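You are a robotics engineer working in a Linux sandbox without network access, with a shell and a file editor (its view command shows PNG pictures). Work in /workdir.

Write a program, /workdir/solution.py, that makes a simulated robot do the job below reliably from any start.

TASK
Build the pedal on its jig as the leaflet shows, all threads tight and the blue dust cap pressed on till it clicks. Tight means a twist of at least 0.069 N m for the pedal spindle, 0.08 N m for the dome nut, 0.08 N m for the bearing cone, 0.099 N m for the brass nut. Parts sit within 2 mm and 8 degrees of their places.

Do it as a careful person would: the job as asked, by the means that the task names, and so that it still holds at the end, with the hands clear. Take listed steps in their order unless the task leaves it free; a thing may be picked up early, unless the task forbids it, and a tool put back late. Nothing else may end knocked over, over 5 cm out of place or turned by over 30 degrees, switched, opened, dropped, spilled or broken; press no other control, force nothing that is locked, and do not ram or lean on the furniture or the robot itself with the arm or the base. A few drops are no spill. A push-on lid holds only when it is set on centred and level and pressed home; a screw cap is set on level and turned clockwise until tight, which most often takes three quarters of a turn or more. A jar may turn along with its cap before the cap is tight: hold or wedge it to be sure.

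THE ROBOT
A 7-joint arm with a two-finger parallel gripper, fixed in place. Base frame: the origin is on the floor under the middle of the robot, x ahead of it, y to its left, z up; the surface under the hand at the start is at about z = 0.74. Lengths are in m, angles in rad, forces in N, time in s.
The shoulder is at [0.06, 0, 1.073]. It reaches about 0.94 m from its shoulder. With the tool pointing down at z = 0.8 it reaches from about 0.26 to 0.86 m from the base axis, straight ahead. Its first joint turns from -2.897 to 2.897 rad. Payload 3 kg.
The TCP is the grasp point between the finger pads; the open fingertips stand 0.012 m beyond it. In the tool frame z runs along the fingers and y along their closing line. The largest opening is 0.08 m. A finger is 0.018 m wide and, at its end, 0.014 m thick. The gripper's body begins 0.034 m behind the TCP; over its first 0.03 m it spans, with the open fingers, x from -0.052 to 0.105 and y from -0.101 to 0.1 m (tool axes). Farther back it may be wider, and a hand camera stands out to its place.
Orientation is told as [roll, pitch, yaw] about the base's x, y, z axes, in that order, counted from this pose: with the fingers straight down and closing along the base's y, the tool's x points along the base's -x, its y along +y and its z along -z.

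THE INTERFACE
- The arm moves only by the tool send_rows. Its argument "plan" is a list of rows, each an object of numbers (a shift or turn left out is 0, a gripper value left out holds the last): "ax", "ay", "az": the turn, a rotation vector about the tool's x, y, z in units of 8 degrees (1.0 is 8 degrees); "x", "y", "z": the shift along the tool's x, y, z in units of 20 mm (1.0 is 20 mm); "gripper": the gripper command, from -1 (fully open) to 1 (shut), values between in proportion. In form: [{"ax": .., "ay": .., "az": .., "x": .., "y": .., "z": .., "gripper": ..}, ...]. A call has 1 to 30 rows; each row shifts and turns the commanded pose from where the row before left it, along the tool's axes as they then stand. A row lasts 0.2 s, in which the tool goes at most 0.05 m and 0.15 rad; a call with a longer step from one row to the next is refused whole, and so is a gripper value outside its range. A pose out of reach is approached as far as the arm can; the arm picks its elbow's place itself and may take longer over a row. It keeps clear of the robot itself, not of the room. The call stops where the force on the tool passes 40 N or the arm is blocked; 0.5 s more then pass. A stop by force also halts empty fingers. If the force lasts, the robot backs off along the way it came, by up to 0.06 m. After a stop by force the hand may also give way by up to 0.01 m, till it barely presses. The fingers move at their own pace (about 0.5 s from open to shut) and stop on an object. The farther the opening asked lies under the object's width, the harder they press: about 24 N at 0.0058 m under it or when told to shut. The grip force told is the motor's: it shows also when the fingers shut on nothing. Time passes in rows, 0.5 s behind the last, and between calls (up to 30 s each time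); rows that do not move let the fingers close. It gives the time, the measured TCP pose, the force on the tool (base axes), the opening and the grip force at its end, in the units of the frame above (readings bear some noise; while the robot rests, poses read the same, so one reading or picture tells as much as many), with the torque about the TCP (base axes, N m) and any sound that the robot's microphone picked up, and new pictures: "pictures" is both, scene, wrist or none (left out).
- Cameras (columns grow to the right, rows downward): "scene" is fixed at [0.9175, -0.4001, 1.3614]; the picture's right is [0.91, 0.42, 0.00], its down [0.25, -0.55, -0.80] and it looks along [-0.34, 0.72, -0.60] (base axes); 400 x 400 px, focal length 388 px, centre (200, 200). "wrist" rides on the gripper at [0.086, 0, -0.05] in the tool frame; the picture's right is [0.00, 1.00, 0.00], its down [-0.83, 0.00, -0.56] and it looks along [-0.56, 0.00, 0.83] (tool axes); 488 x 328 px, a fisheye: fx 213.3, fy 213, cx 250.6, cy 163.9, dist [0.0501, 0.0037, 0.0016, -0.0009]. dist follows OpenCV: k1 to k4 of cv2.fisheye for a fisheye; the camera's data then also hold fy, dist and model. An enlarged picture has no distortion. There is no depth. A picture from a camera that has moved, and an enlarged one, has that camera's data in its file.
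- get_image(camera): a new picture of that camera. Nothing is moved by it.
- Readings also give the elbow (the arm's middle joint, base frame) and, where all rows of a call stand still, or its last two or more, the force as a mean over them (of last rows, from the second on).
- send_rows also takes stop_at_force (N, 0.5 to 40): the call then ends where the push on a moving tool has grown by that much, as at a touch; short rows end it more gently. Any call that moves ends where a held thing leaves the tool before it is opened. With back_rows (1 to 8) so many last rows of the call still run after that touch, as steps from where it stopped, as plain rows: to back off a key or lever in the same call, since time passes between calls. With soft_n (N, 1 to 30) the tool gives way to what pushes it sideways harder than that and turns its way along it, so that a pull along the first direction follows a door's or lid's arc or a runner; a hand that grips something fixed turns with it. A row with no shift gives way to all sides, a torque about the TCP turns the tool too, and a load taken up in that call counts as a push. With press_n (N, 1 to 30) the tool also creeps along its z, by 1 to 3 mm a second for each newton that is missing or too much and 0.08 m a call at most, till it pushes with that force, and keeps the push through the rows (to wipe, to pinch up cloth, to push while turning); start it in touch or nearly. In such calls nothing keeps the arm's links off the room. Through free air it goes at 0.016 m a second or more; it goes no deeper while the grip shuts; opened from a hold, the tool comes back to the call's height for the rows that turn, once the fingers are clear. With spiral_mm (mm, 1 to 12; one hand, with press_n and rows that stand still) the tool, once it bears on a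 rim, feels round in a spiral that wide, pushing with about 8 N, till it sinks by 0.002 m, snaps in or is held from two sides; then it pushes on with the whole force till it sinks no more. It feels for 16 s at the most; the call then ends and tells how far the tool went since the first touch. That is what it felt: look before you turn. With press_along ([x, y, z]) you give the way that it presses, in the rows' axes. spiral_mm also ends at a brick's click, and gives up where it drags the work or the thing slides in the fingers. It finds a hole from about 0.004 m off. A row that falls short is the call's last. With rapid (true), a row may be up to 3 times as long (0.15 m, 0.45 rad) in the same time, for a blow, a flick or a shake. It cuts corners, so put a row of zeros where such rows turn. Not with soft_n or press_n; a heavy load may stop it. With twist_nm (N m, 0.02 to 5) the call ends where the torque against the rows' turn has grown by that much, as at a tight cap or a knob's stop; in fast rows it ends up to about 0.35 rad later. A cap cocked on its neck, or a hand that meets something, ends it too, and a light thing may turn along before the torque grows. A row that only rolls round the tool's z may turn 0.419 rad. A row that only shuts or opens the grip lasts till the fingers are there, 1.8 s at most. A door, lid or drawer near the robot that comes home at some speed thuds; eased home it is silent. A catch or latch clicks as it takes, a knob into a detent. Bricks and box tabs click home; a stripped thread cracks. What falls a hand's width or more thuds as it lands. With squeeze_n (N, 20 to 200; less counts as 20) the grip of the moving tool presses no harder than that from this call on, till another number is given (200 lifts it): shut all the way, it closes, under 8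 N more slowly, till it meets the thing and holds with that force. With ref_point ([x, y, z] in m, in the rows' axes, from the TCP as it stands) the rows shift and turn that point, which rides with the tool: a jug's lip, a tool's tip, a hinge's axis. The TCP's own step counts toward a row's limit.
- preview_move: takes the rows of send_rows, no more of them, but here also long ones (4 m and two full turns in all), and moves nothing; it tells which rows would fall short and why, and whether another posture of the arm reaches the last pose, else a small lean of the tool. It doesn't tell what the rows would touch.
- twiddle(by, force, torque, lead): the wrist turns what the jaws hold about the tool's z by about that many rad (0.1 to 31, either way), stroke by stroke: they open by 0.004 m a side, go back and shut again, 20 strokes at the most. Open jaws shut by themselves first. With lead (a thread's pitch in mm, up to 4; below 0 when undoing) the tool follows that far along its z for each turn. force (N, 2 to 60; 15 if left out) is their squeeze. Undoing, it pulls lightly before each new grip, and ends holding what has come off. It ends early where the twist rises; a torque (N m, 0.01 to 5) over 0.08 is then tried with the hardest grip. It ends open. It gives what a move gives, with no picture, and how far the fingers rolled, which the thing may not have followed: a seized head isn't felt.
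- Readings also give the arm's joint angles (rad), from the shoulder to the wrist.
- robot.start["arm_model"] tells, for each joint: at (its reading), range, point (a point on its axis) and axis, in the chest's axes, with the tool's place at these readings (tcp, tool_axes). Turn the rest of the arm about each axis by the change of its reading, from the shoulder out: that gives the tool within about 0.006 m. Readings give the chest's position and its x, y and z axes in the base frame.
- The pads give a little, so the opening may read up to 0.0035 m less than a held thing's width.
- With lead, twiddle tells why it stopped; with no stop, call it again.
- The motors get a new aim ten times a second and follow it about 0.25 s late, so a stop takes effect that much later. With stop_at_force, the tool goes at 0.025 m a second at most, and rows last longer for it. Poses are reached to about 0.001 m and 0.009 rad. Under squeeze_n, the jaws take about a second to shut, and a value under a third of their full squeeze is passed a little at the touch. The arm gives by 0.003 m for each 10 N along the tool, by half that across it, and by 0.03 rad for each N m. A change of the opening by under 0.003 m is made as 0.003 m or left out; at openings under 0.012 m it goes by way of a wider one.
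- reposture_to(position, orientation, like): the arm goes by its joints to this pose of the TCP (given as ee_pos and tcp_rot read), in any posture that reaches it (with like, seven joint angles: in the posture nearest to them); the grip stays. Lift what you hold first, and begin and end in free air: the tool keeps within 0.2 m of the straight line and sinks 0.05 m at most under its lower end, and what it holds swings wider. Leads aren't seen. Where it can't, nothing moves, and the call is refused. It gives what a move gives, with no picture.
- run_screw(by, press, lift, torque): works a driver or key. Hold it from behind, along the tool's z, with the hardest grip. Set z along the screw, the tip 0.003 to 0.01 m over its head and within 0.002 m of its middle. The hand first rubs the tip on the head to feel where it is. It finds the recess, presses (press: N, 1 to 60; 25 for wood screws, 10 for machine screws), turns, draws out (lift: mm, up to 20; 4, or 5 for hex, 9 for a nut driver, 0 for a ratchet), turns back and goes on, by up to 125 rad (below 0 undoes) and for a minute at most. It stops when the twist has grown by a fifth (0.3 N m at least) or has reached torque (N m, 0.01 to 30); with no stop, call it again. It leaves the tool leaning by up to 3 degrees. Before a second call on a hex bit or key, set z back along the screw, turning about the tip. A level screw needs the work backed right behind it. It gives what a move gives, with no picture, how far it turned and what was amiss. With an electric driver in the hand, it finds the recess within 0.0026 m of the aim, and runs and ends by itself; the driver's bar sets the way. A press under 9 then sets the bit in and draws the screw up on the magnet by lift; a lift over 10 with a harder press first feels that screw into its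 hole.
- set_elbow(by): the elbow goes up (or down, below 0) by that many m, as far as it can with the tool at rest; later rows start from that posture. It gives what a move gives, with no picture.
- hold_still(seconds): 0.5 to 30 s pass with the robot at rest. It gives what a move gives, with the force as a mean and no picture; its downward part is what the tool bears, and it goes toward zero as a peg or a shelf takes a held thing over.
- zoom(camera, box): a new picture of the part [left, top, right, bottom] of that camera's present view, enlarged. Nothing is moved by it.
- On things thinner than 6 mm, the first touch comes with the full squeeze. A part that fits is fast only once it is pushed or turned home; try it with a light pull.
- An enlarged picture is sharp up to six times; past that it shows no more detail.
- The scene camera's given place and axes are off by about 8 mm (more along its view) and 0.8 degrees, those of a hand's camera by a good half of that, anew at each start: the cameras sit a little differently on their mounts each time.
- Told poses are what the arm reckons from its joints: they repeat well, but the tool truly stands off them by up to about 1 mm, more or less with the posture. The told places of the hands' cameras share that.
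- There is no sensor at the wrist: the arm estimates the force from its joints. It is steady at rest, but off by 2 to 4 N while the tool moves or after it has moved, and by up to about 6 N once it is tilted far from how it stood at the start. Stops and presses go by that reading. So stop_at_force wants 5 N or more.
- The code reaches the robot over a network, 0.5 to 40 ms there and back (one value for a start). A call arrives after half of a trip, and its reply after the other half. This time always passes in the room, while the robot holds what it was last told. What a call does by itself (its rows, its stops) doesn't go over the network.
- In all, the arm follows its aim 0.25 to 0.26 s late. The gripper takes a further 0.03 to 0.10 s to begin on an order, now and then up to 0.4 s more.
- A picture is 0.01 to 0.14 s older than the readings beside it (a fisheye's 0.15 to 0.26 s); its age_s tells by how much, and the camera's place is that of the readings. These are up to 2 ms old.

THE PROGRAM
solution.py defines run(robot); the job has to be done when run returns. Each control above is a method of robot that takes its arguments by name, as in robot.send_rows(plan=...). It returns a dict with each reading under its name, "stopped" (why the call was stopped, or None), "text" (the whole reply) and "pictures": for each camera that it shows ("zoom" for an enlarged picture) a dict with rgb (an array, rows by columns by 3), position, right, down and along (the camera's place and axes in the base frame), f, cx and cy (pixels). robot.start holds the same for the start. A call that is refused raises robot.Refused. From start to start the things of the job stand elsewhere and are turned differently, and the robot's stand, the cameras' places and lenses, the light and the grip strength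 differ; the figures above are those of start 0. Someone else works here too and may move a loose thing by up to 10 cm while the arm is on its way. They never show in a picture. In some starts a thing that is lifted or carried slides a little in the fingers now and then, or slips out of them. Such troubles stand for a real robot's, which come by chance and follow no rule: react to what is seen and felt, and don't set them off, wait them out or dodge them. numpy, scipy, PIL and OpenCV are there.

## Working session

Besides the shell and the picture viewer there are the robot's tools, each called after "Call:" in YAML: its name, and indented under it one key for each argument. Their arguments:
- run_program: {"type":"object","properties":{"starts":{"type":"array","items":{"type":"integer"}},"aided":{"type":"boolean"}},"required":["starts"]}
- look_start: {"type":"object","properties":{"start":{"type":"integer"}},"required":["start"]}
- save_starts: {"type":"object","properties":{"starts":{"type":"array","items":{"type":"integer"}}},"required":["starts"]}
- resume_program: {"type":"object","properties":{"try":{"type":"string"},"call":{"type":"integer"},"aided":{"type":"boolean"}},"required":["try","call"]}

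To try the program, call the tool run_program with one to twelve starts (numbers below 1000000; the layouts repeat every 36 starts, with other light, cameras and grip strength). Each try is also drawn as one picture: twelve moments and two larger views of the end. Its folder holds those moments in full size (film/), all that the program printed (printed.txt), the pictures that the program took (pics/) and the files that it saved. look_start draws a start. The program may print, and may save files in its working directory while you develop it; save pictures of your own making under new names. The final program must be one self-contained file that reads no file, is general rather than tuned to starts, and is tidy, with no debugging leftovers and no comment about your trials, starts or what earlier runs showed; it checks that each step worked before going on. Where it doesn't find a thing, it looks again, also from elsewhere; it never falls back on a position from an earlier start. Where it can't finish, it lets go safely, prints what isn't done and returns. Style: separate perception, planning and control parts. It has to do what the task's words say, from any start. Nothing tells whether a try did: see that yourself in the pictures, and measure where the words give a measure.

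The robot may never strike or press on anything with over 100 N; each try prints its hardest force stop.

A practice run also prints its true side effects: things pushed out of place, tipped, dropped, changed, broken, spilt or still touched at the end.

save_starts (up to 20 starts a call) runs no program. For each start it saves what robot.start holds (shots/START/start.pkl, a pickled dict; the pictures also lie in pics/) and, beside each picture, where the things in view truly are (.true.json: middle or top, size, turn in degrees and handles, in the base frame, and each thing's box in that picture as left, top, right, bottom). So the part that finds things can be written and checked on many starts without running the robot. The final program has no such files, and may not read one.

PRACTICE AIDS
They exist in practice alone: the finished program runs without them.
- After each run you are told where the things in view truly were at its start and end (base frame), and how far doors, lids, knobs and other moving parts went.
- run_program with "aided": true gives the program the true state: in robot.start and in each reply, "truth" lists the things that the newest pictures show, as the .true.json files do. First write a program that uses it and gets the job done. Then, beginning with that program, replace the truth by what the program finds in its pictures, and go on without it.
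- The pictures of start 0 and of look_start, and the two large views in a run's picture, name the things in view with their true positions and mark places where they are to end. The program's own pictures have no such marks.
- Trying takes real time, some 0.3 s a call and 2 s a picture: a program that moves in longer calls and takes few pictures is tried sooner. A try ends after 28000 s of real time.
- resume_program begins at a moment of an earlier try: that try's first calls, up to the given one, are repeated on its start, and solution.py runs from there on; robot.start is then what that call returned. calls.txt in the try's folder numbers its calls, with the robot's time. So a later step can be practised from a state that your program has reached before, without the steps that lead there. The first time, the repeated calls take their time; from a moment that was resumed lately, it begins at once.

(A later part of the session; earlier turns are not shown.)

View /workdir/m.png

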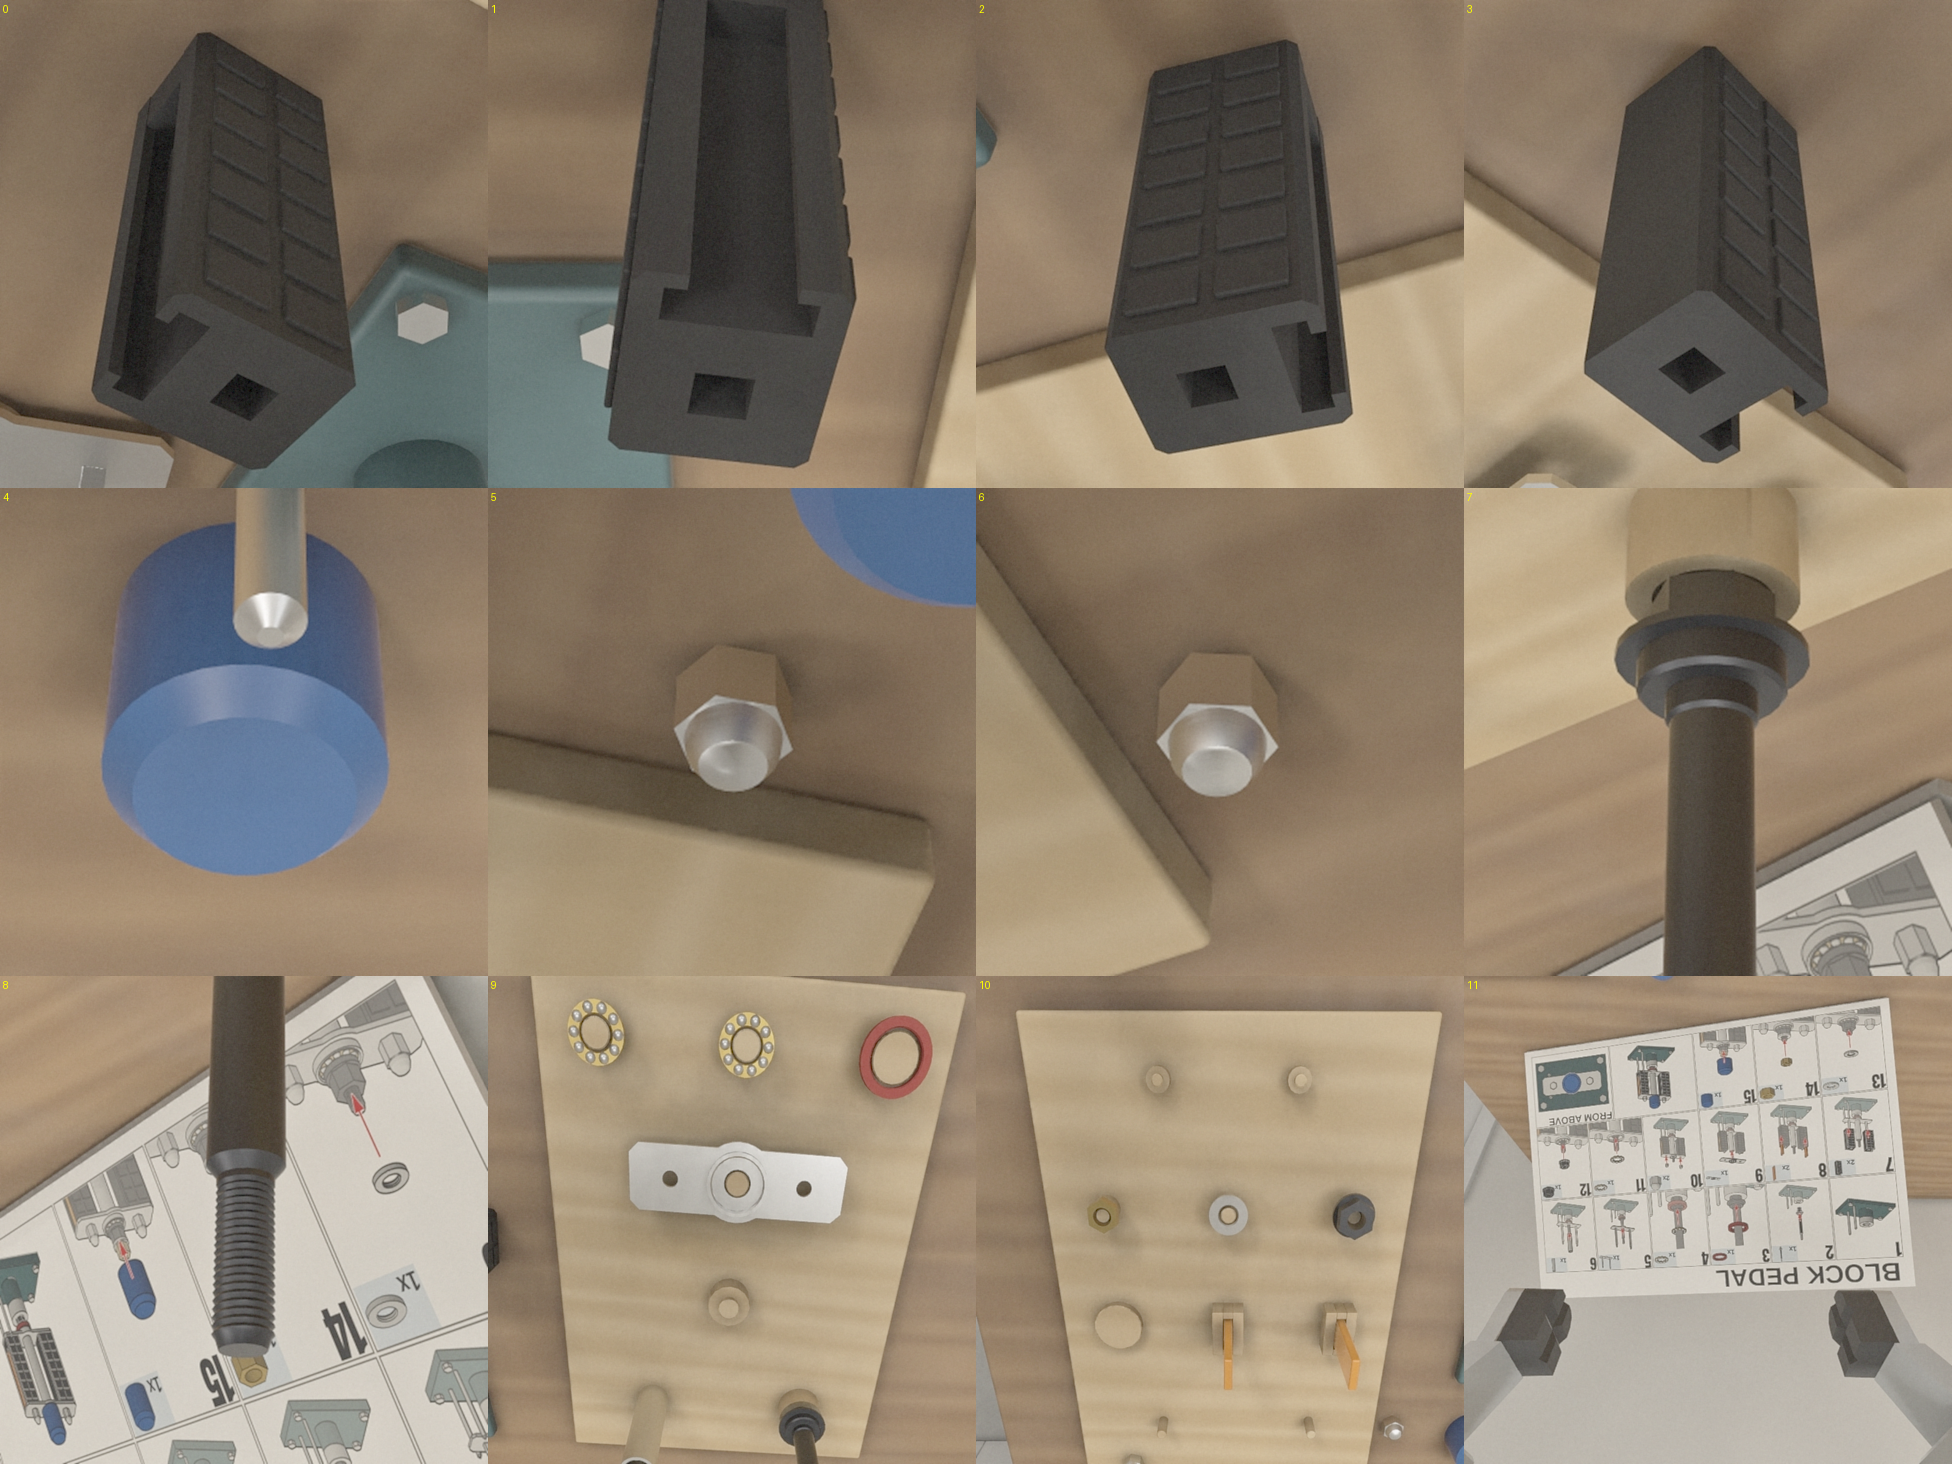

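```bash
cd /workdir; ls; wc -l src/*.py dev/*.py
```

```text
__pycache__
dev
m.png
m2.png
pics
runs
shots
solution.py
src
start0
   99 src/00_geometry.py
  132 src/10_shape.py
  105 src/12_models.py
  115 src/30_view.py
  188 src/32_fit.py
   97 src/40_kin.py
  111 src/60_arm.py
   63 dev/base.py
   53 dev/dimfit.py
    9 dev/e1.py
    7 dev/e2.py
   24 dev/e3.py
   21 dev/e4.py
   32 dev/e5.py
   26 dev/e6.py
   18 dev/e7.py
   37 dev/e8.py
   18 dev/fit1.py
   38 dev/fit2.py
   19 dev/fit3.py
   27 dev/fit4.py
   50 dev/fit5.py
   15 dev/lib.py
   14 dev/mont.py
   15 dev/x.py
 1333 total
```

```bash
cd /workdir; cat src/00_geometry.py src/10_shape.py src/12_models.py
```

```text
"""Builds the block pedal on its jig.

The file has four parts: models (shapes of the parts, the fixtures and the hand), perception
(model-based vision with the wrist camera), planning (kinematics, clearance, grasps) and
control (motions and the steps of the leaflet).
"""
import itertools
import math

import cv2
import numpy as np
from scipy import ndimage
from scipy.spatial.transform import Rotation

MM = 0.001
DEG = math.pi / 180
X, Y, Z = np.eye(3)


def unit(v):
    v = np.asarray(v, float)
    return v / np.maximum(np.linalg.norm(v, axis=-1, keepdims=True), 1e-12)


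def wrap(angle, period=2 * math.pi):
    return (angle + period / 2) % period - period / 2


def rot(vector):
    """Rotation matrix of a rotation vector."""
    return cv2.Rodrigues(np.asarray(vector, float))[0]


def rotvec(matrix):
    return Rotation.from_matrix(matrix).as_rotvec()


def turn_onto(a, b):
    """The shortest rotation that takes direction a to direction b."""
    a, b = unit(a), unit(b)
    axis = np.cross(a, b)
    if np.linalg.norm(axis) < 1e-9:
        axis = np.cross(a, X if abs(a[0]) < 0.9 else Y)
    return rot(unit(axis) * math.atan2(np.linalg.norm(np.cross(a, b)), a @ b))


def heading(v):
    return math.atan2(v[1], v[0])


def along(angle):
    return np.array([math.cos(angle), math.sin(angle), 0.0])


class Pose:
    """A rigid transform; `a @ b` chains two and `a(points)` maps points."""

    def __init__(self, p=(0, 0, 0), R=None):
        self.p = np.array(p, float)
        self.R = np.eye(3) if R is None else np.array(R, float)

    def __matmul__(self, other):
        return Pose(self.R @ other.p + self.p, self.R @ other.R)

    def __call__(self, points):
        return np.asarray(points) @ self.R.T + self.p

    def inv(self):
        return Pose(-self.R.T @ self.p, self.R.T)

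    def shifted(self, by):
        return Pose(self.p + by, self.R)

    def turned(self, vector, about=None):
        """Turned by a rotation vector (outer axes) about a point, by default its origin."""
        about = self.p if about is None else about
        R = rot(vector)
        return Pose(about + R @ (self.p - about), R @ self.R)

    def toward(self, other, share):
        return Pose(self.p + share * (other.p - self.p), self.R @ rot(share * rotvec(self.R.T @ other.R)))

    def gap(self, other):
        """Distance and angle to another pose."""
        return np.linalg.norm(self.p - other.p), np.linalg.norm(rotvec(self.R.T @ other.R))

    @property
    def yaw(self):
        return heading(self.R[:, 0])

    @property
    def tilt(self):
        return math.acos(np.clip(self.R[2, 2], -1, 1))


def upright(p, yaw=0.0):
    return Pose(p, rot(yaw * Z))


# ----------------------------------------------------------------------------------------------
# Models
# ----------------------------------------------------------------------------------------------

class Shape:
    """A solid made of convex pieces, with the edges that a camera can see on it.

    It is built in millimetres and kept in metres.
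    """

    SIDES = 12

    def __init__(self, spacing=1.5):
        self.spacing = spacing
        self.pieces = []    # corner points and bounding planes of each convex piece
        self.edges = []     # point and tangent of each sample on a sharp edge
        self.limbs = []     # centre, radius, slope of each sample on a round surface's outline

    def _count(self, length):
        return max(1, int(length / self.spacing + 0.63))

    def line(self, a, b):
        a, b = np.array(a, float), np.array(b, float)
        n = self._count(np.linalg.norm(b - a))
        self.edges += [(*(a + (b - a) * (i + 0.5) / n), *unit(b - a)) for i in range(n)]
        return self

    def outline(self, polygon, z):
        for a, b in zip(polygon, [*polygon[1:], polygon[0]]):
            self.line((*a, z), (*b, z))
        return self

    def circle(self, r, z, at=(0, 0), span=(0, 360)):
        n = max(8, self._count(r * (span[1] - span[0]) * DEG))
        for t in (span[0] + (span[1] - span[0]) * (np.arange(n) + 0.5) / n) * DEG:
            c, s = math.cos(t), math.sin(t)
            self.edges.append((at[0] + r * c, at[1] + r * s, z, -s, c, 0))
        return self

    def solid(self, lower, z0, upper, z1):
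        """A convex piece between two anticlockwise polygons."""
        a = np.array([(*q, z0) for q in lower], float)
        b = np.array([(*q, z1) for q in upper], float)
        normals = unit(np.cross(np.roll(a, -1, 0) - a + np.roll(b, -1, 0) - b, b - a))
        planes = [(*n, n @ q) for n, q in zip(normals, a)] + [(0, 0, -1, -z0), (0, 0, 1, z1)]
        self.pieces.append((np.vstack([a, b]), np.array(planes)))
        return self

    def prism(self, polygon, z0, z1, lower=True, upper=True, sides=True):
        self.solid(polygon, z0, polygon, z1)
        for wanted, z in ((lower, z0), (upper, z1)):
            if wanted:
                self.outline(polygon, z)
        if sides:
            for q in polygon:
                self.line((*q, z0), (*q, z1))
        return self

    def lathe(self, profile, at=(0, 0), rims=None):
        """A round solid from (radius, height) pairs; `rims` lists those that show as edges."""
        for (r0, z0), (r1, z1) in zip(profile, profile[1:]):
            if z1 > z0:
                self.solid(ngon(self.SIDES, r0, at), z0, ngon(self.SIDES, r1, at), z1)
                n = self._count(z1 - z0)
                self.limbs += [(*at, z0 + t * (z1 - z0), r0 + t * (r1 - r0), (r1 - r0) / (z1 - z0))
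                               for t in (np.arange(n) + 0.5) / n]
        for i in range(len(profile)) if rims is None else rims:
            self.circle(*profile[i], at)
        return self

    def done(self):
        self.edges = np.array(self.edges, float).reshape(-1, 6) * [MM, MM, MM, 1, 1, 1]
        self.limbs = np.array(self.limbs, float).reshape(-1, 5) * [MM, MM, MM, MM, 1]
        self.corners = [corners * MM for corners, _ in self.pieces]
        most = max(len(planes) for _, planes in self.pieces)
        self.planes = np.array([np.resize(planes, (most, 4)) for _, planes in self.pieces]) * [1, 1, 1, MM]
        self.hull = np.vstack(self.corners)
        self.centre = (self.hull.min(0) + self.hull.max(0)) / 2
        self.radius = np.linalg.norm(self.hull - self.centre, axis=1).max()
        return self

    def contour(self, eye):
        """Points and tangents of all edges and outlines, for an eye in the shape's frame."""
        points, tangents = [self.edges[:, :3]], [self.edges[:, 3:]]
        centre, r, slope = self.limbs[:, :3], self.limbs[:, 3], self.limbs[:, 4]
        to_eye = eye - centre
        cosine = (r + slope * to_eye[:, 2]) / np.maximum(np.hypot(to_eye[:, 0], to_eye[:, 1]), 1e-9)
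        ok = np.abs(cosine) < 0.97
        for side in (1, -1):
            t = np.arctan2(to_eye[ok, 1], to_eye[ok, 0]) + side * np.arccos(cosine[ok])
            out = np.stack([np.cos(t), np.sin(t), 0 * t], 1)
            points.append(centre[ok] + r[ok, None] * out)
            tangents.append(unit(slope[ok, None] * out + Z))
        return np.vstack(points), np.vstack(tangents)

    def hides(self, points, eye, grow=-0.06 * MM):
        """Which of the points (shape's frame) the solid hides from the eye."""
        normals, offsets = self.planes[..., :3].reshape(-1, 3), self.planes[..., 3].ravel() + grow
        start = (points @ normals.T - offsets).reshape(len(points), *self.planes.shape[:2])
        end = (normals @ eye - offsets).reshape(self.planes.shape[:2])
        with np.errstate(divide='ignore', invalid='ignore'):
            t = start / (start - end)
        enters = np.where(start > 0, np.where(end > 0, np.inf, t), 0).max(2)
        leaves = np.where((start <= 0) & (end > 0), t, 1).min(2)
        return (enters < leaves).any(1)

    def distance(self, points):
        """A lower bound of each point's distance to the solid; below 0 inside it."""
        heights = points @ self.planes[..., :3].reshape(-1, 3).T - self.planes[..., 3].ravel()
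        return heights.reshape(len(points), *self.planes.shape[:2]).max(2).min(1)


def ngon(n, r, at=(0, 0), start=0.0):
    angles = start * DEG + 2 * math.pi * np.arange(n) / n
    return [(at[0] + r * math.cos(t), at[1] + r * math.sin(t)) for t in angles]


def hexagon(flats, at=(0, 0), start=30.0):
    return ngon(6, flats / math.sqrt(3), at, start)


def rect(x0, x1, y0, y1, cut=0.0):
    if not cut:
        return [(x0, y0), (x1, y0), (x1, y1), (x0, y1)]
    return [(x0, y0 + cut), (x0 + cut, y0), (x1 - cut, y0), (x1, y0 + cut),
            (x1, y1 - cut), (x1 - cut, y1), (x0 + cut, y1), (x0, y1 - cut)]


def box(w, d, at=(0, 0), cut=0.0):
    return rect(at[0] - w / 2, at[0] + w / 2, at[1] - d / 2, at[1] + d / 2, cut)


def plate_into(shape, z0, z1):
    """The outline that both end plates share."""
    half, side, cut, bulge = 48, 14.1, 4, 17
    shape.solid(box(96, 28.2, cut=cut), z0, box(96, 28.2, cut=cut), z1)
    shape.solid(ngon(12, bulge), z0, ngon(12, bulge), z1)
    meet, angle = math.sqrt(bulge ** 2 - side ** 2), math.asin(side / bulge) / DEG
    for z, k in itertools.product((z0, z1), (1, -1)):
        path = [(meet, -side), (half - cut, -side), (half, cut - side), (half, side - cut),
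                (half - cut, side), (meet, side)]
        for a, b in zip(path, path[1:]):
            shape.line((k * a[0], a[1], z), (k * b[0], b[1], z))
        shape.circle(bulge, z, span=(k * angle, k * (180 - angle))[::k])
    return shape


def ring_shape(outer, inner, z0, z1, spacing=1.0):
    return Shape(spacing).lathe([(outer, z0), (outer, z1)]).circle(inner, z0).circle(inner, z1)


def rod_plate_shape():
    shape = plate_into(Shape(), 4.5, 7).circle(5.8, 7).lathe([(13.4, 0), (13.4, 4.5)], rims=[0]).circle(12, 0)
    for x in (-30, 30):
        shape.prism(box(5.8, 5.8, (x, 0)), 7, 75.5, lower=False)
        shape.lathe([(2.95, 75.5), (2.95, 84.8), (2, 85.8)], (x, 0), rims=[2])
    return shape.done()


def cup_plate_shape():
    shape = plate_into(Shape(), 0, 2.5).lathe([(13.4, 2.5), (13.4, 5.8)], rims=[1]).circle(12.05, 5.8)
    for z in (0, 2.5):
        shape.circle(3.4, z, (-30, 0)).circle(3.4, z, (30, 0))
    return shape.circle(5.3, 0).done()


def block_shape(a=-11.5, b=17.5, w=25, h=7, s0=11.5, s1=15.7, sw=16.6, ww=12, floor=11):
    shape = Shape().prism(rect(a, b, -w / 2, w / 2, 1), 0, 70, sides=False)
    for x, y in rect(a + 0.5, b - 0.5, 0.5 - w / 2, w / 2 - 0.5):
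        shape.line((x, y, 0), (x, y, 70))
    shape.outline(box(h, h), 0).outline(box(h, h), 70)
    slot = [(b, -ww / 2), (s1, -ww / 2), (s1, -sw / 2), (s0, -sw / 2)]
    slot += [(x, -y) for x, y in slot[::-1]]
    for p, q in zip(slot, slot[1:]):
        shape.line((*p, 70), (*q, 70))
    for y in (-ww / 2, ww / 2):
        shape.line((b, y, floor), (b, y, 70))
    return shape.line((b, -ww / 2, floor), (b, ww / 2, floor)).done()


def jig_shape():
    shape = Shape(2.0).solid(box(112, 74), 0, box(112, 74), 12)
    shape.lathe([(16, 12), (16, 32.3), (16, 46.3)], rims=[1, 2])
    for x, y in itertools.product((-48.8, 48.8), (-28.9, 28.9)):
        shape.prism(hexagon(10.3, (x, y)), 12, 14.4, lower=False, sides=False)
    for y in (-17.1, 17.1):
        shape.lathe([(2.45, 12), (2.45, 69.5), (0.8, 71.5)], (36, y), rims=[])
    return shape.done()


def finger_shape(side):
    """One finger in the tool's frame, with the jaws shut."""
    def across(x, near, far):
        return rect(-x, x, *sorted((side * near, side * far)))

    shape = Shape(0.7).solid(across(8.5, 0, 14.3), -5.5, across(8.4, 0, 14.3), 9.5)
    shape.solid(across(8.4, 0, 14.3), 9.5, across(6, 0, 13.5), 12)
    shape.solid(across(9.5, 13, 25), -22, across(8.8, 8, 15), -5.5)
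    shape.solid(across(10.5, 9, 26), -36, across(9.5, 13, 25), -22)
    for a, b in (((8.45, 9.37, -4.5), (8.45, 9.37, 8)), ((-8.25, 1, -5.5), (-8.25, 7, -5.5)),
                 ((7.4, 1, 10.85), (7.4, 11, 10.85)), ((8.45, 14.3, -4.5), (8.45, 14.3, 8)),
                 ((7, 8, -5.5), (-8, 8, -5.5))):
        shape.line(np.multiply(a, (1, side, 1)), np.multiply(b, (1, side, 1)))
    shape.halo = 0.5 * MM
    return shape.done()


def palm_shape():
    shape = Shape().solid(box(56, 202), -100, box(50, 202), -34)
    shape.halo = 0.0
    return shape.done()


SHAPES = {
    'spindle': Shape().lathe([(7, 0), (7, 12), (8, 12), (8, 18), (13, 18), (13, 20.5), (9.7, 20.5), (9.7, 23),
                              (5.5, 27), (5.5, 104), (4, 104), (4, 128), (3, 129)], rims=[4, 5, 7, 9, 12]).done(),
    'seal': ring_shape(14.1, 10.1, 0, 4.5).done(),
    'cage': ring_shape(10.75, 6.2, 1.25, 2.75).solid(ngon(12, 9), 0, ngon(12, 9), 4).done(),
    'rod plate': rod_plate_shape(),
    'barrel': ring_shape(8.5, 6.2, 0, 70, 1.5).done(),
    'block': block_shape(),
    'reflector': Shape().prism(box(3.7, 15.7), 0, 58).done(),
    'cup plate': cup_plate_shape(),
    'dome nut': Shape(0.7).prism(hexagon(11), 0, 8).circle(3, 0).lathe(
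        [(4.9, 8), (4.5, 10), (3.4, 11.6), (1.8, 12.7), (0.3, 13)], rims=[]).done(),
    'cone': Shape(1.0).lathe([(7, 0), (9.75, 2), (9.75, 4.5)]).prism(hexagon(15), 4.5, 12)
                      .circle(4.1, 12).circle(4.1, 0).done(),
    'washer': ring_shape(9, 4.7, 0, 2).done(),
    'brass nut': Shape(1.0).prism(hexagon(13), 0, 7).circle(4.1, 7).circle(4.1, 0).done(),
    'cap': Shape().lathe([(15.5, 0), (15.5, 25), (12, 29)]).circle(13.4, 0).done(),
}
JIG = jig_shape()
FINGERS = {side: finger_shape(side) for side in (1, -1)}
PALM = palm_shape()
CAMERA_MOUNT = Pose(np.array([87.55, 0.61, -51.0]) * MM, rot([-0.46816, -0.46731, 1.51953]))
```

```bash
cd /workdir; cat src/30_view.py src/32_fit.py
```

```text
# ----------------------------------------------------------------------------------------------
# Perception
# ----------------------------------------------------------------------------------------------

class View:
    """A picture with its camera. Pixel (0, 0) is the top left corner of the first pixel."""

    def __init__(self, picture, correction=None, hand=()):
        self.rgb = np.ascontiguousarray(picture['rgb'])
        self.size = np.array(self.rgb.shape[1::-1])
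        axes = np.array([picture['right'], picture['down'], picture['along']], float).T
        self.told = Pose(picture['position'], Rotation.from_matrix(axes).as_matrix())
        self.pose = self.told if correction is None else self.told @ correction
        self.f = np.array([picture['f'], picture.get('fy', picture['f'])], float)
        self.c = np.array([picture['cx'], picture['cy']], float)
        self.dist = np.array(picture['dist'], float) if picture.get('model') == 'fisheye' else None
        self.hand = hand    # the hand's shapes and their poses in the camera's frame
        self._tone = None

    def _bent(self, angle):
        return angle * (1 + sum(k * angle ** (2 * i + 2) for i, k in enumerate(self.dist)))

    def project(self, points, pose=None):
        pose = pose or self.pose
        q = (points - pose.p) @ pose.R
        if self.dist is None:
            return q[..., :2] / np.maximum(q[..., 2:], 1e-4) * self.f + self.c
        r = np.maximum(np.linalg.norm(q[..., :2], axis=-1, keepdims=True), 1e-9)
        return q[..., :2] / r * self._bent(np.arctan2(r, q[..., 2:])) * self.f + self.c

    def rays(self, pixels):
        q = (np.asarray(pixels, float) - self.c) / self.f
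        r = np.maximum(np.linalg.norm(q, axis=-1, keepdims=True), 1e-9)
        angles = np.linspace(0, 1.5, 300)
        angle = np.arctan(r) if self.dist is None else np.interp(r, self._bent(angles), angles)
        return np.concatenate([q / r * np.sin(angle), np.cos(angle)], -1) @ self.pose.R.T

    def on_level(self, pixels, z):
        rays = self.rays(pixels)
        return self.pose.p + rays * (z - self.pose.p[2]) / np.minimum(rays[..., 2:], -1e-3)

    def inside(self, pixels, margin=2):
        return ((pixels > margin) & (pixels < self.size - margin)).all(-1)

    def scale(self, point):
        """Pixels per metre at a point."""
        return self.f[0] / np.linalg.norm(point - self.pose.p)

    @property
    def tone(self):
        """Brightness and two colour differences on a logarithmic scale."""
        if self._tone is None:
            log = np.log(cv2.GaussianBlur(self.rgb.astype(np.float32), (0, 0), 0.7) + 14)
            r, g, b = log[..., 0], log[..., 1], log[..., 2]
            self._tone = np.dstack([(r + g + b) / 3, r - b, 1.2 * (g - (r + b) / 2)])
        return self._tone

    def hidden(self, points, others=()):
        """Which of the points the hand or the other (shape, pose) pairs hide."""
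        hidden = np.zeros(len(points), bool)
        for shape, pose in [(s, self.pose @ p) for s, p in self.hand] + list(others):
            back = pose.inv()
            local, eye = back(points), back(self.pose.p)
            rays = unit(local - eye)
            to_centre = shape.centre - eye
            near = ~hidden & (to_centre @ to_centre - (rays @ to_centre) ** 2 < (shape.radius + MM) ** 2)
            if near.any():
                hidden[near] = shape.hides(local[near], eye, getattr(shape, 'halo', -0.06 * MM))
        return hidden


def sample(image, pixels):
    pixels = (pixels - 0.5).astype(np.float32)
    return cv2.remap(image, pixels[..., 0], pixels[..., 1], cv2.INTER_LINEAR, borderMode=cv2.BORDER_REPLICATE)


def visible_contour(view, shape, pose, others=(), most=500):
    """Points and tangents (shape's frame) of the shape's edges that show in the view."""
    eye = pose.inv()(view.pose.p)
    points, tangents = shape.contour(eye)
    keep = np.flatnonzero(view.inside(view.project(pose(points))))
    keep = keep[::1 + len(keep) // (2 * most)]
    keep = keep[~shape.hides(points[keep], eye)]
    keep = keep[~view.hidden(pose(points[keep]), others)]
    return points[keep], tangents[keep]


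def image_normals(view, points, tangents):
    pixels = view.project(points)
    run = unit(view.project(points + 1e-4 * tangents) - pixels)
    return pixels, np.stack([-run[:, 1], run[:, 0]], 1)


def find_edges(view, pixels, normals, reach):
    """Offset along each normal to the best edge within `reach` pixels, and that edge's strength."""
    step = max(0.5, reach / 14)
    offsets = np.arange(-round(reach / step) - 3, round(reach / step) + 4) * step
    lines = pixels[:, None] + offsets[None, :, None] * normals[:, None]
    run = np.stack([normals[:, 1], -normals[:, 0]], 1)[:, None]
    profile = sum(sample(view.tone, lines + k * run) for k in (-1.5, 0, 1.5)) / 3
    k = 2 if step < 0.8 else 1
    slope = np.linalg.norm(profile[:, 2 * k:] - profile[:, :-2 * k], axis=2)
    offsets = offsets[k:-k]
    mid, left, right = slope[:, 1:-1], slope[:, :-2], slope[:, 2:]
    merit = (mid >= left) * (mid > right) * np.sqrt(mid) * np.exp(-0.7 * (offsets[1:-1] / reach) ** 2)
    best = (np.arange(len(pixels)), merit.argmax(1))
    curve = np.minimum(left[best] - 2 * mid[best] + right[best], -1e-6)
    fine = np.clip(0.5 * (left[best] - right[best]) / curve, -0.5, 0.5)
    return offsets[1:-1][best[1]] + fine * step, mid[best] * (merit[best] > 0)


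def edge_weight(strength):
    return np.clip((strength - 0.025) / 0.1, 0, 1)


def robust(residuals, reach):
    return 1 / (1 + (residuals / (0.35 * reach)) ** 2) ** 2


def measure_edges(view, shape, pose, reach, others=(), raw=False):
    """Compares the shape's edges with the picture's.

    Gives for each edge point its place, the direction in which a shift would show, how far
    along that the picture's edge lies (metres) and how much that edge can be trusted.
    """
    if raw:
        points, tangents = shape.edges[:, :3], shape.edges[:, 3:]
        keep = view.inside(view.project(pose(points)))
        points, tangents = points[keep], tangents[keep]
    else:
        points, tangents = visible_contour(view, shape, pose, others)
    if len(points) < 4:
        return None
    points = pose(points)
    pixels, normals = image_normals(view, points, tangents @ pose.R.T)
    gradient = np.stack([((view.project(points + 1e-5 * e) - pixels) * normals).sum(1) for e in (X, Y, Z)], 1)
    scale = np.linalg.norm(gradient, axis=1) / 1e-5
    offset, strength = find_edges(view, pixels, normals, max(1.5, reach * np.median(scale)))
    return points, unit(gradient), offset / scale, edge_weight(strength), 1 / np.median(scale)


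def fit_pose(shape, pose, views, spread, others=(), reaches=(3, 2, 1.3, 0.8, 0.5, 0.35), prior=None,
             axes=None, pivot=None, slack=0.15 * MM):
    """Moves a pose until the shape's edges lie on those of the pictures.

    `spread` holds the prior's deviations (three in mm, three in degrees) along `axes`, and
    `pivot` is the point of the shape that they refer to. Each view may be off by `slack`.
    """
    prior = prior or pose
    axes = np.eye(3) if axes is None else axes
    pivot = shape.centre if pivot is None else pivot
    frame = np.kron(np.eye(2), axes)
    stiffness = frame @ np.diag(1 / (np.array(spread) * np.repeat([MM, DEG], 3)) ** 2) @ frame.T
    for reach in np.array(reaches) * MM:
        centre = pose(pivot)
        found = [m for m in (measure_edges(view, shape, pose, reach, others) for view in views) if m]
        drift = np.r_[centre - prior(pivot), rotvec(pose.R @ prior.R.T)]
        jacobians = [np.hstack([m[1], np.cross(m[0] - centre, m[1])]) for m in found]
        step, shifts = np.zeros(6), np.zeros((len(found), 3))
        for rounds in range(6):
            H, g, blocks = stiffness.copy(), -stiffness @ drift, []
            for (_, _, offset, trust, pixel), J, shift in zip(found, jacobians, shifts):
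                width = max(reach, 1.5 * pixel) * (2 if rounds == 0 else 1)
                noise = max(0.5 * pixel, 0.06 * MM, 0.12 * reach)
                w = trust * robust(offset - J @ step - J[:, :3] @ shift, width) * min(1, 60 / len(J)) / noise ** 2
                Hv, gv = J.T @ (J * w[:, None]), J.T @ (w * offset)
                inverse = np.linalg.inv(Hv[:3, :3] + np.eye(3) / slack ** 2)
                H += Hv - Hv[:, :3] @ inverse @ Hv[:3]
                g += gv - Hv[:, :3] @ inverse @ gv[:3]
                blocks.append((inverse, Hv, gv))
            step = np.linalg.solve(H, g)
            shifts = np.array([inverse @ (gv[:3] - Hv[:3] @ step) for inverse, Hv, gv in blocks]).reshape(-1, 3)
        pose = pose.turned(step[3:], centre).shifted(step[:3])
    return pose


def edge_support(shape, pose, views, others=()):
    """The share of the shape's visible edges that the pictures confirm, and how many were tried."""
    good = total = 0
    for view in views:
        found = measure_edges(view, shape, pose, 0.8 * MM, others)
        if found:
            _, _, offset, trust, pixel = found
            good += (np.minimum(1, 2.5 * trust) * np.exp(-0.5 * (offset / max(0.3 * MM, 0.7 * pixel)) ** 2)).sum()
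            total += len(offset)
    return good / max(total, 1), total


class Calibration:
    """How the wrist camera truly sits on the hand, and the offsets of the joints' readings."""

    PRIOR = np.r_[[4 * MM] * 3, [0.6 * DEG] * 3, [0.001] * 5]

    def __init__(self, kinematics):
        self.kinematics = kinematics
        self.values = np.zeros(11)

    @property
    def camera(self):
        return Pose(self.values[:3], rot(self.values[3:6]))

    def arm(self, joints):
        """The transform from the told frame to the true one in this posture."""
        points, axes = self.kinematics.axes(joints)
        turns = axes[1:6] * self.values[6:, None]
        return Pose(np.cross(points[1:6], turns).sum(0), rot(turns.sum(0)))

    def apply(self, view):
        view.pose = self.arm(view.joints) @ view.told @ self.camera
        back = (CAMERA_MOUNT @ self.camera).inv()
        view.tool = view.pose @ back
        view.hand = [(PALM, back)] + [(FINGERS[s], back @ Pose(s * view.opening / 2 * Y)) for s in FINGERS]

    def solve(self, jig, jig_views, finger_views, reaches):
        """Fits the calibration and the jig's pose to views of the jig and of the fingers."""
        for reach in np.array(reaches) * MM:
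            rows = []
            for view in jig_views + finger_views:
                self.apply(view)
                of_jig = any(view is v for v in jig_views)
                targets = [(JIG, jig)] if of_jig else [(s, view.pose @ p) for s, p in view.hand[1:]]
                for shape, pose in targets:
                    found = measure_edges(view, shape, pose, reach, raw=not of_jig)
                    if found:
                        rows.append(self._rows(view, found, jig if of_jig else None, reach))
            stiffness = np.diag(1 / np.r_[self.PRIOR, [20 * MM] * 3, 0.1] ** 2)
            step, shifts = np.zeros(15), np.zeros((len(rows), 3))
            for rounds in range(6):
                H, g, blocks = stiffness.copy(), -stiffness @ np.r_[self.values, np.zeros(4)], []
                for (J, S, offset, weight, slack), shift in zip(rows, shifts):
                    w = weight * robust(offset - J @ step - S @ shift, reach * (2 if rounds == 0 else 1))
                    cross = S.T @ (J * w[:, None])
                    inverse = np.linalg.inv(S.T @ (S * w[:, None]) + np.eye(3) / slack ** 2)
                    own = S.T @ (w * offset)
                    H += J.T @ (J * w[:, None]) - cross.T @ inverse @ cross
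                    g += J.T @ (w * offset) - cross.T @ inverse @ own
                    blocks.append((inverse, cross, own))
                step = np.linalg.solve(H, g)
                shifts = np.array([inverse @ (own - cross @ step) for inverse, cross, own in blocks])
            self.values += step[:11]
            jig = jig.turned(step[14] * Z).shifted(step[11:14])
        for view in jig_views + finger_views:
            self.apply(view)
        return jig

    def _rows(self, view, found, jig, reach):
        points, ways, offset, trust, pixel = found
        J = np.zeros((len(points), 15))
        J[:, :3] = -ways @ view.pose.R
        J[:, 3:6] = -np.cross(points - view.pose.p, ways) @ view.pose.R
        if jig is not None:
            for k, (point, axis) in enumerate(list(zip(*self.kinematics.axes(view.joints)))[1:6]):
                J[:, 6 + k] = -np.cross(points - point, ways) @ axis
            J[:, 11:14] = ways
            J[:, 14] = np.cross(points - jig.p, ways)[:, 2]
        weight = trust * min(1, 60 / len(points)) / max(0.5 * pixel, 0.06 * MM, 0.12 * reach) ** 2
        return J, ways, offset, weight, (0.05 if jig is None else 0.15) * MM


class Eye:
    """Takes calibrated pictures."""

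    def __init__(self, robot, arm):
        self.robot, self.arm = robot, arm
        self.calibration = arm.calibration
        picture = (robot.start.get('pictures') or {}).get('wrist')
        self.lens = View(picture or robot.get_image(camera='wrist')['pictures']['wrist'])

    def _wrap(self, picture):
        view = View(picture)
        view.joints, view.opening = self.arm.joints, self.arm.opening
        self.calibration.apply(view)
        return view

    def camera_at(self, tool):
        return tool @ CAMERA_MOUNT @ self.calibration.camera

    def wide(self):
        self.arm.settle()
        return self._wrap(self.robot.get_image(camera='wrist')['pictures']['wrist'])

    def window(self, points, tool):
        """The square of the wide picture that holds the points, or None if they lie outside it."""
        pixels = self.lens.project(np.atleast_2d(points), self.camera_at(tool))
        low, high = np.maximum(pixels.min(0), 0), np.minimum(pixels.max(0), self.lens.size)
        if (high < low).any():
            return None
        half = np.clip((high - low).max() / 2, 28, 125)
        centre = np.clip((low + high) / 2, half, self.lens.size - half)
        return [float(x) for x in (*(centre - half), *(centre + half))]

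    def close(self, points, margin=6 * MM):
        """An enlarged picture of the points and their surroundings, or None if they are out of view."""
        self.arm.settle()
        around = margin * np.vstack([np.eye(3), -np.eye(3)])
        window = self.window((np.atleast_2d(points)[:, None] + around).reshape(-1, 3), self.arm.pose)
        if window is None:
            return None
        view = self._wrap(self.robot.zoom(camera='wrist', box=window)['pictures']['zoom'])
        self.arm.sighted(view.tool)
        return view
```

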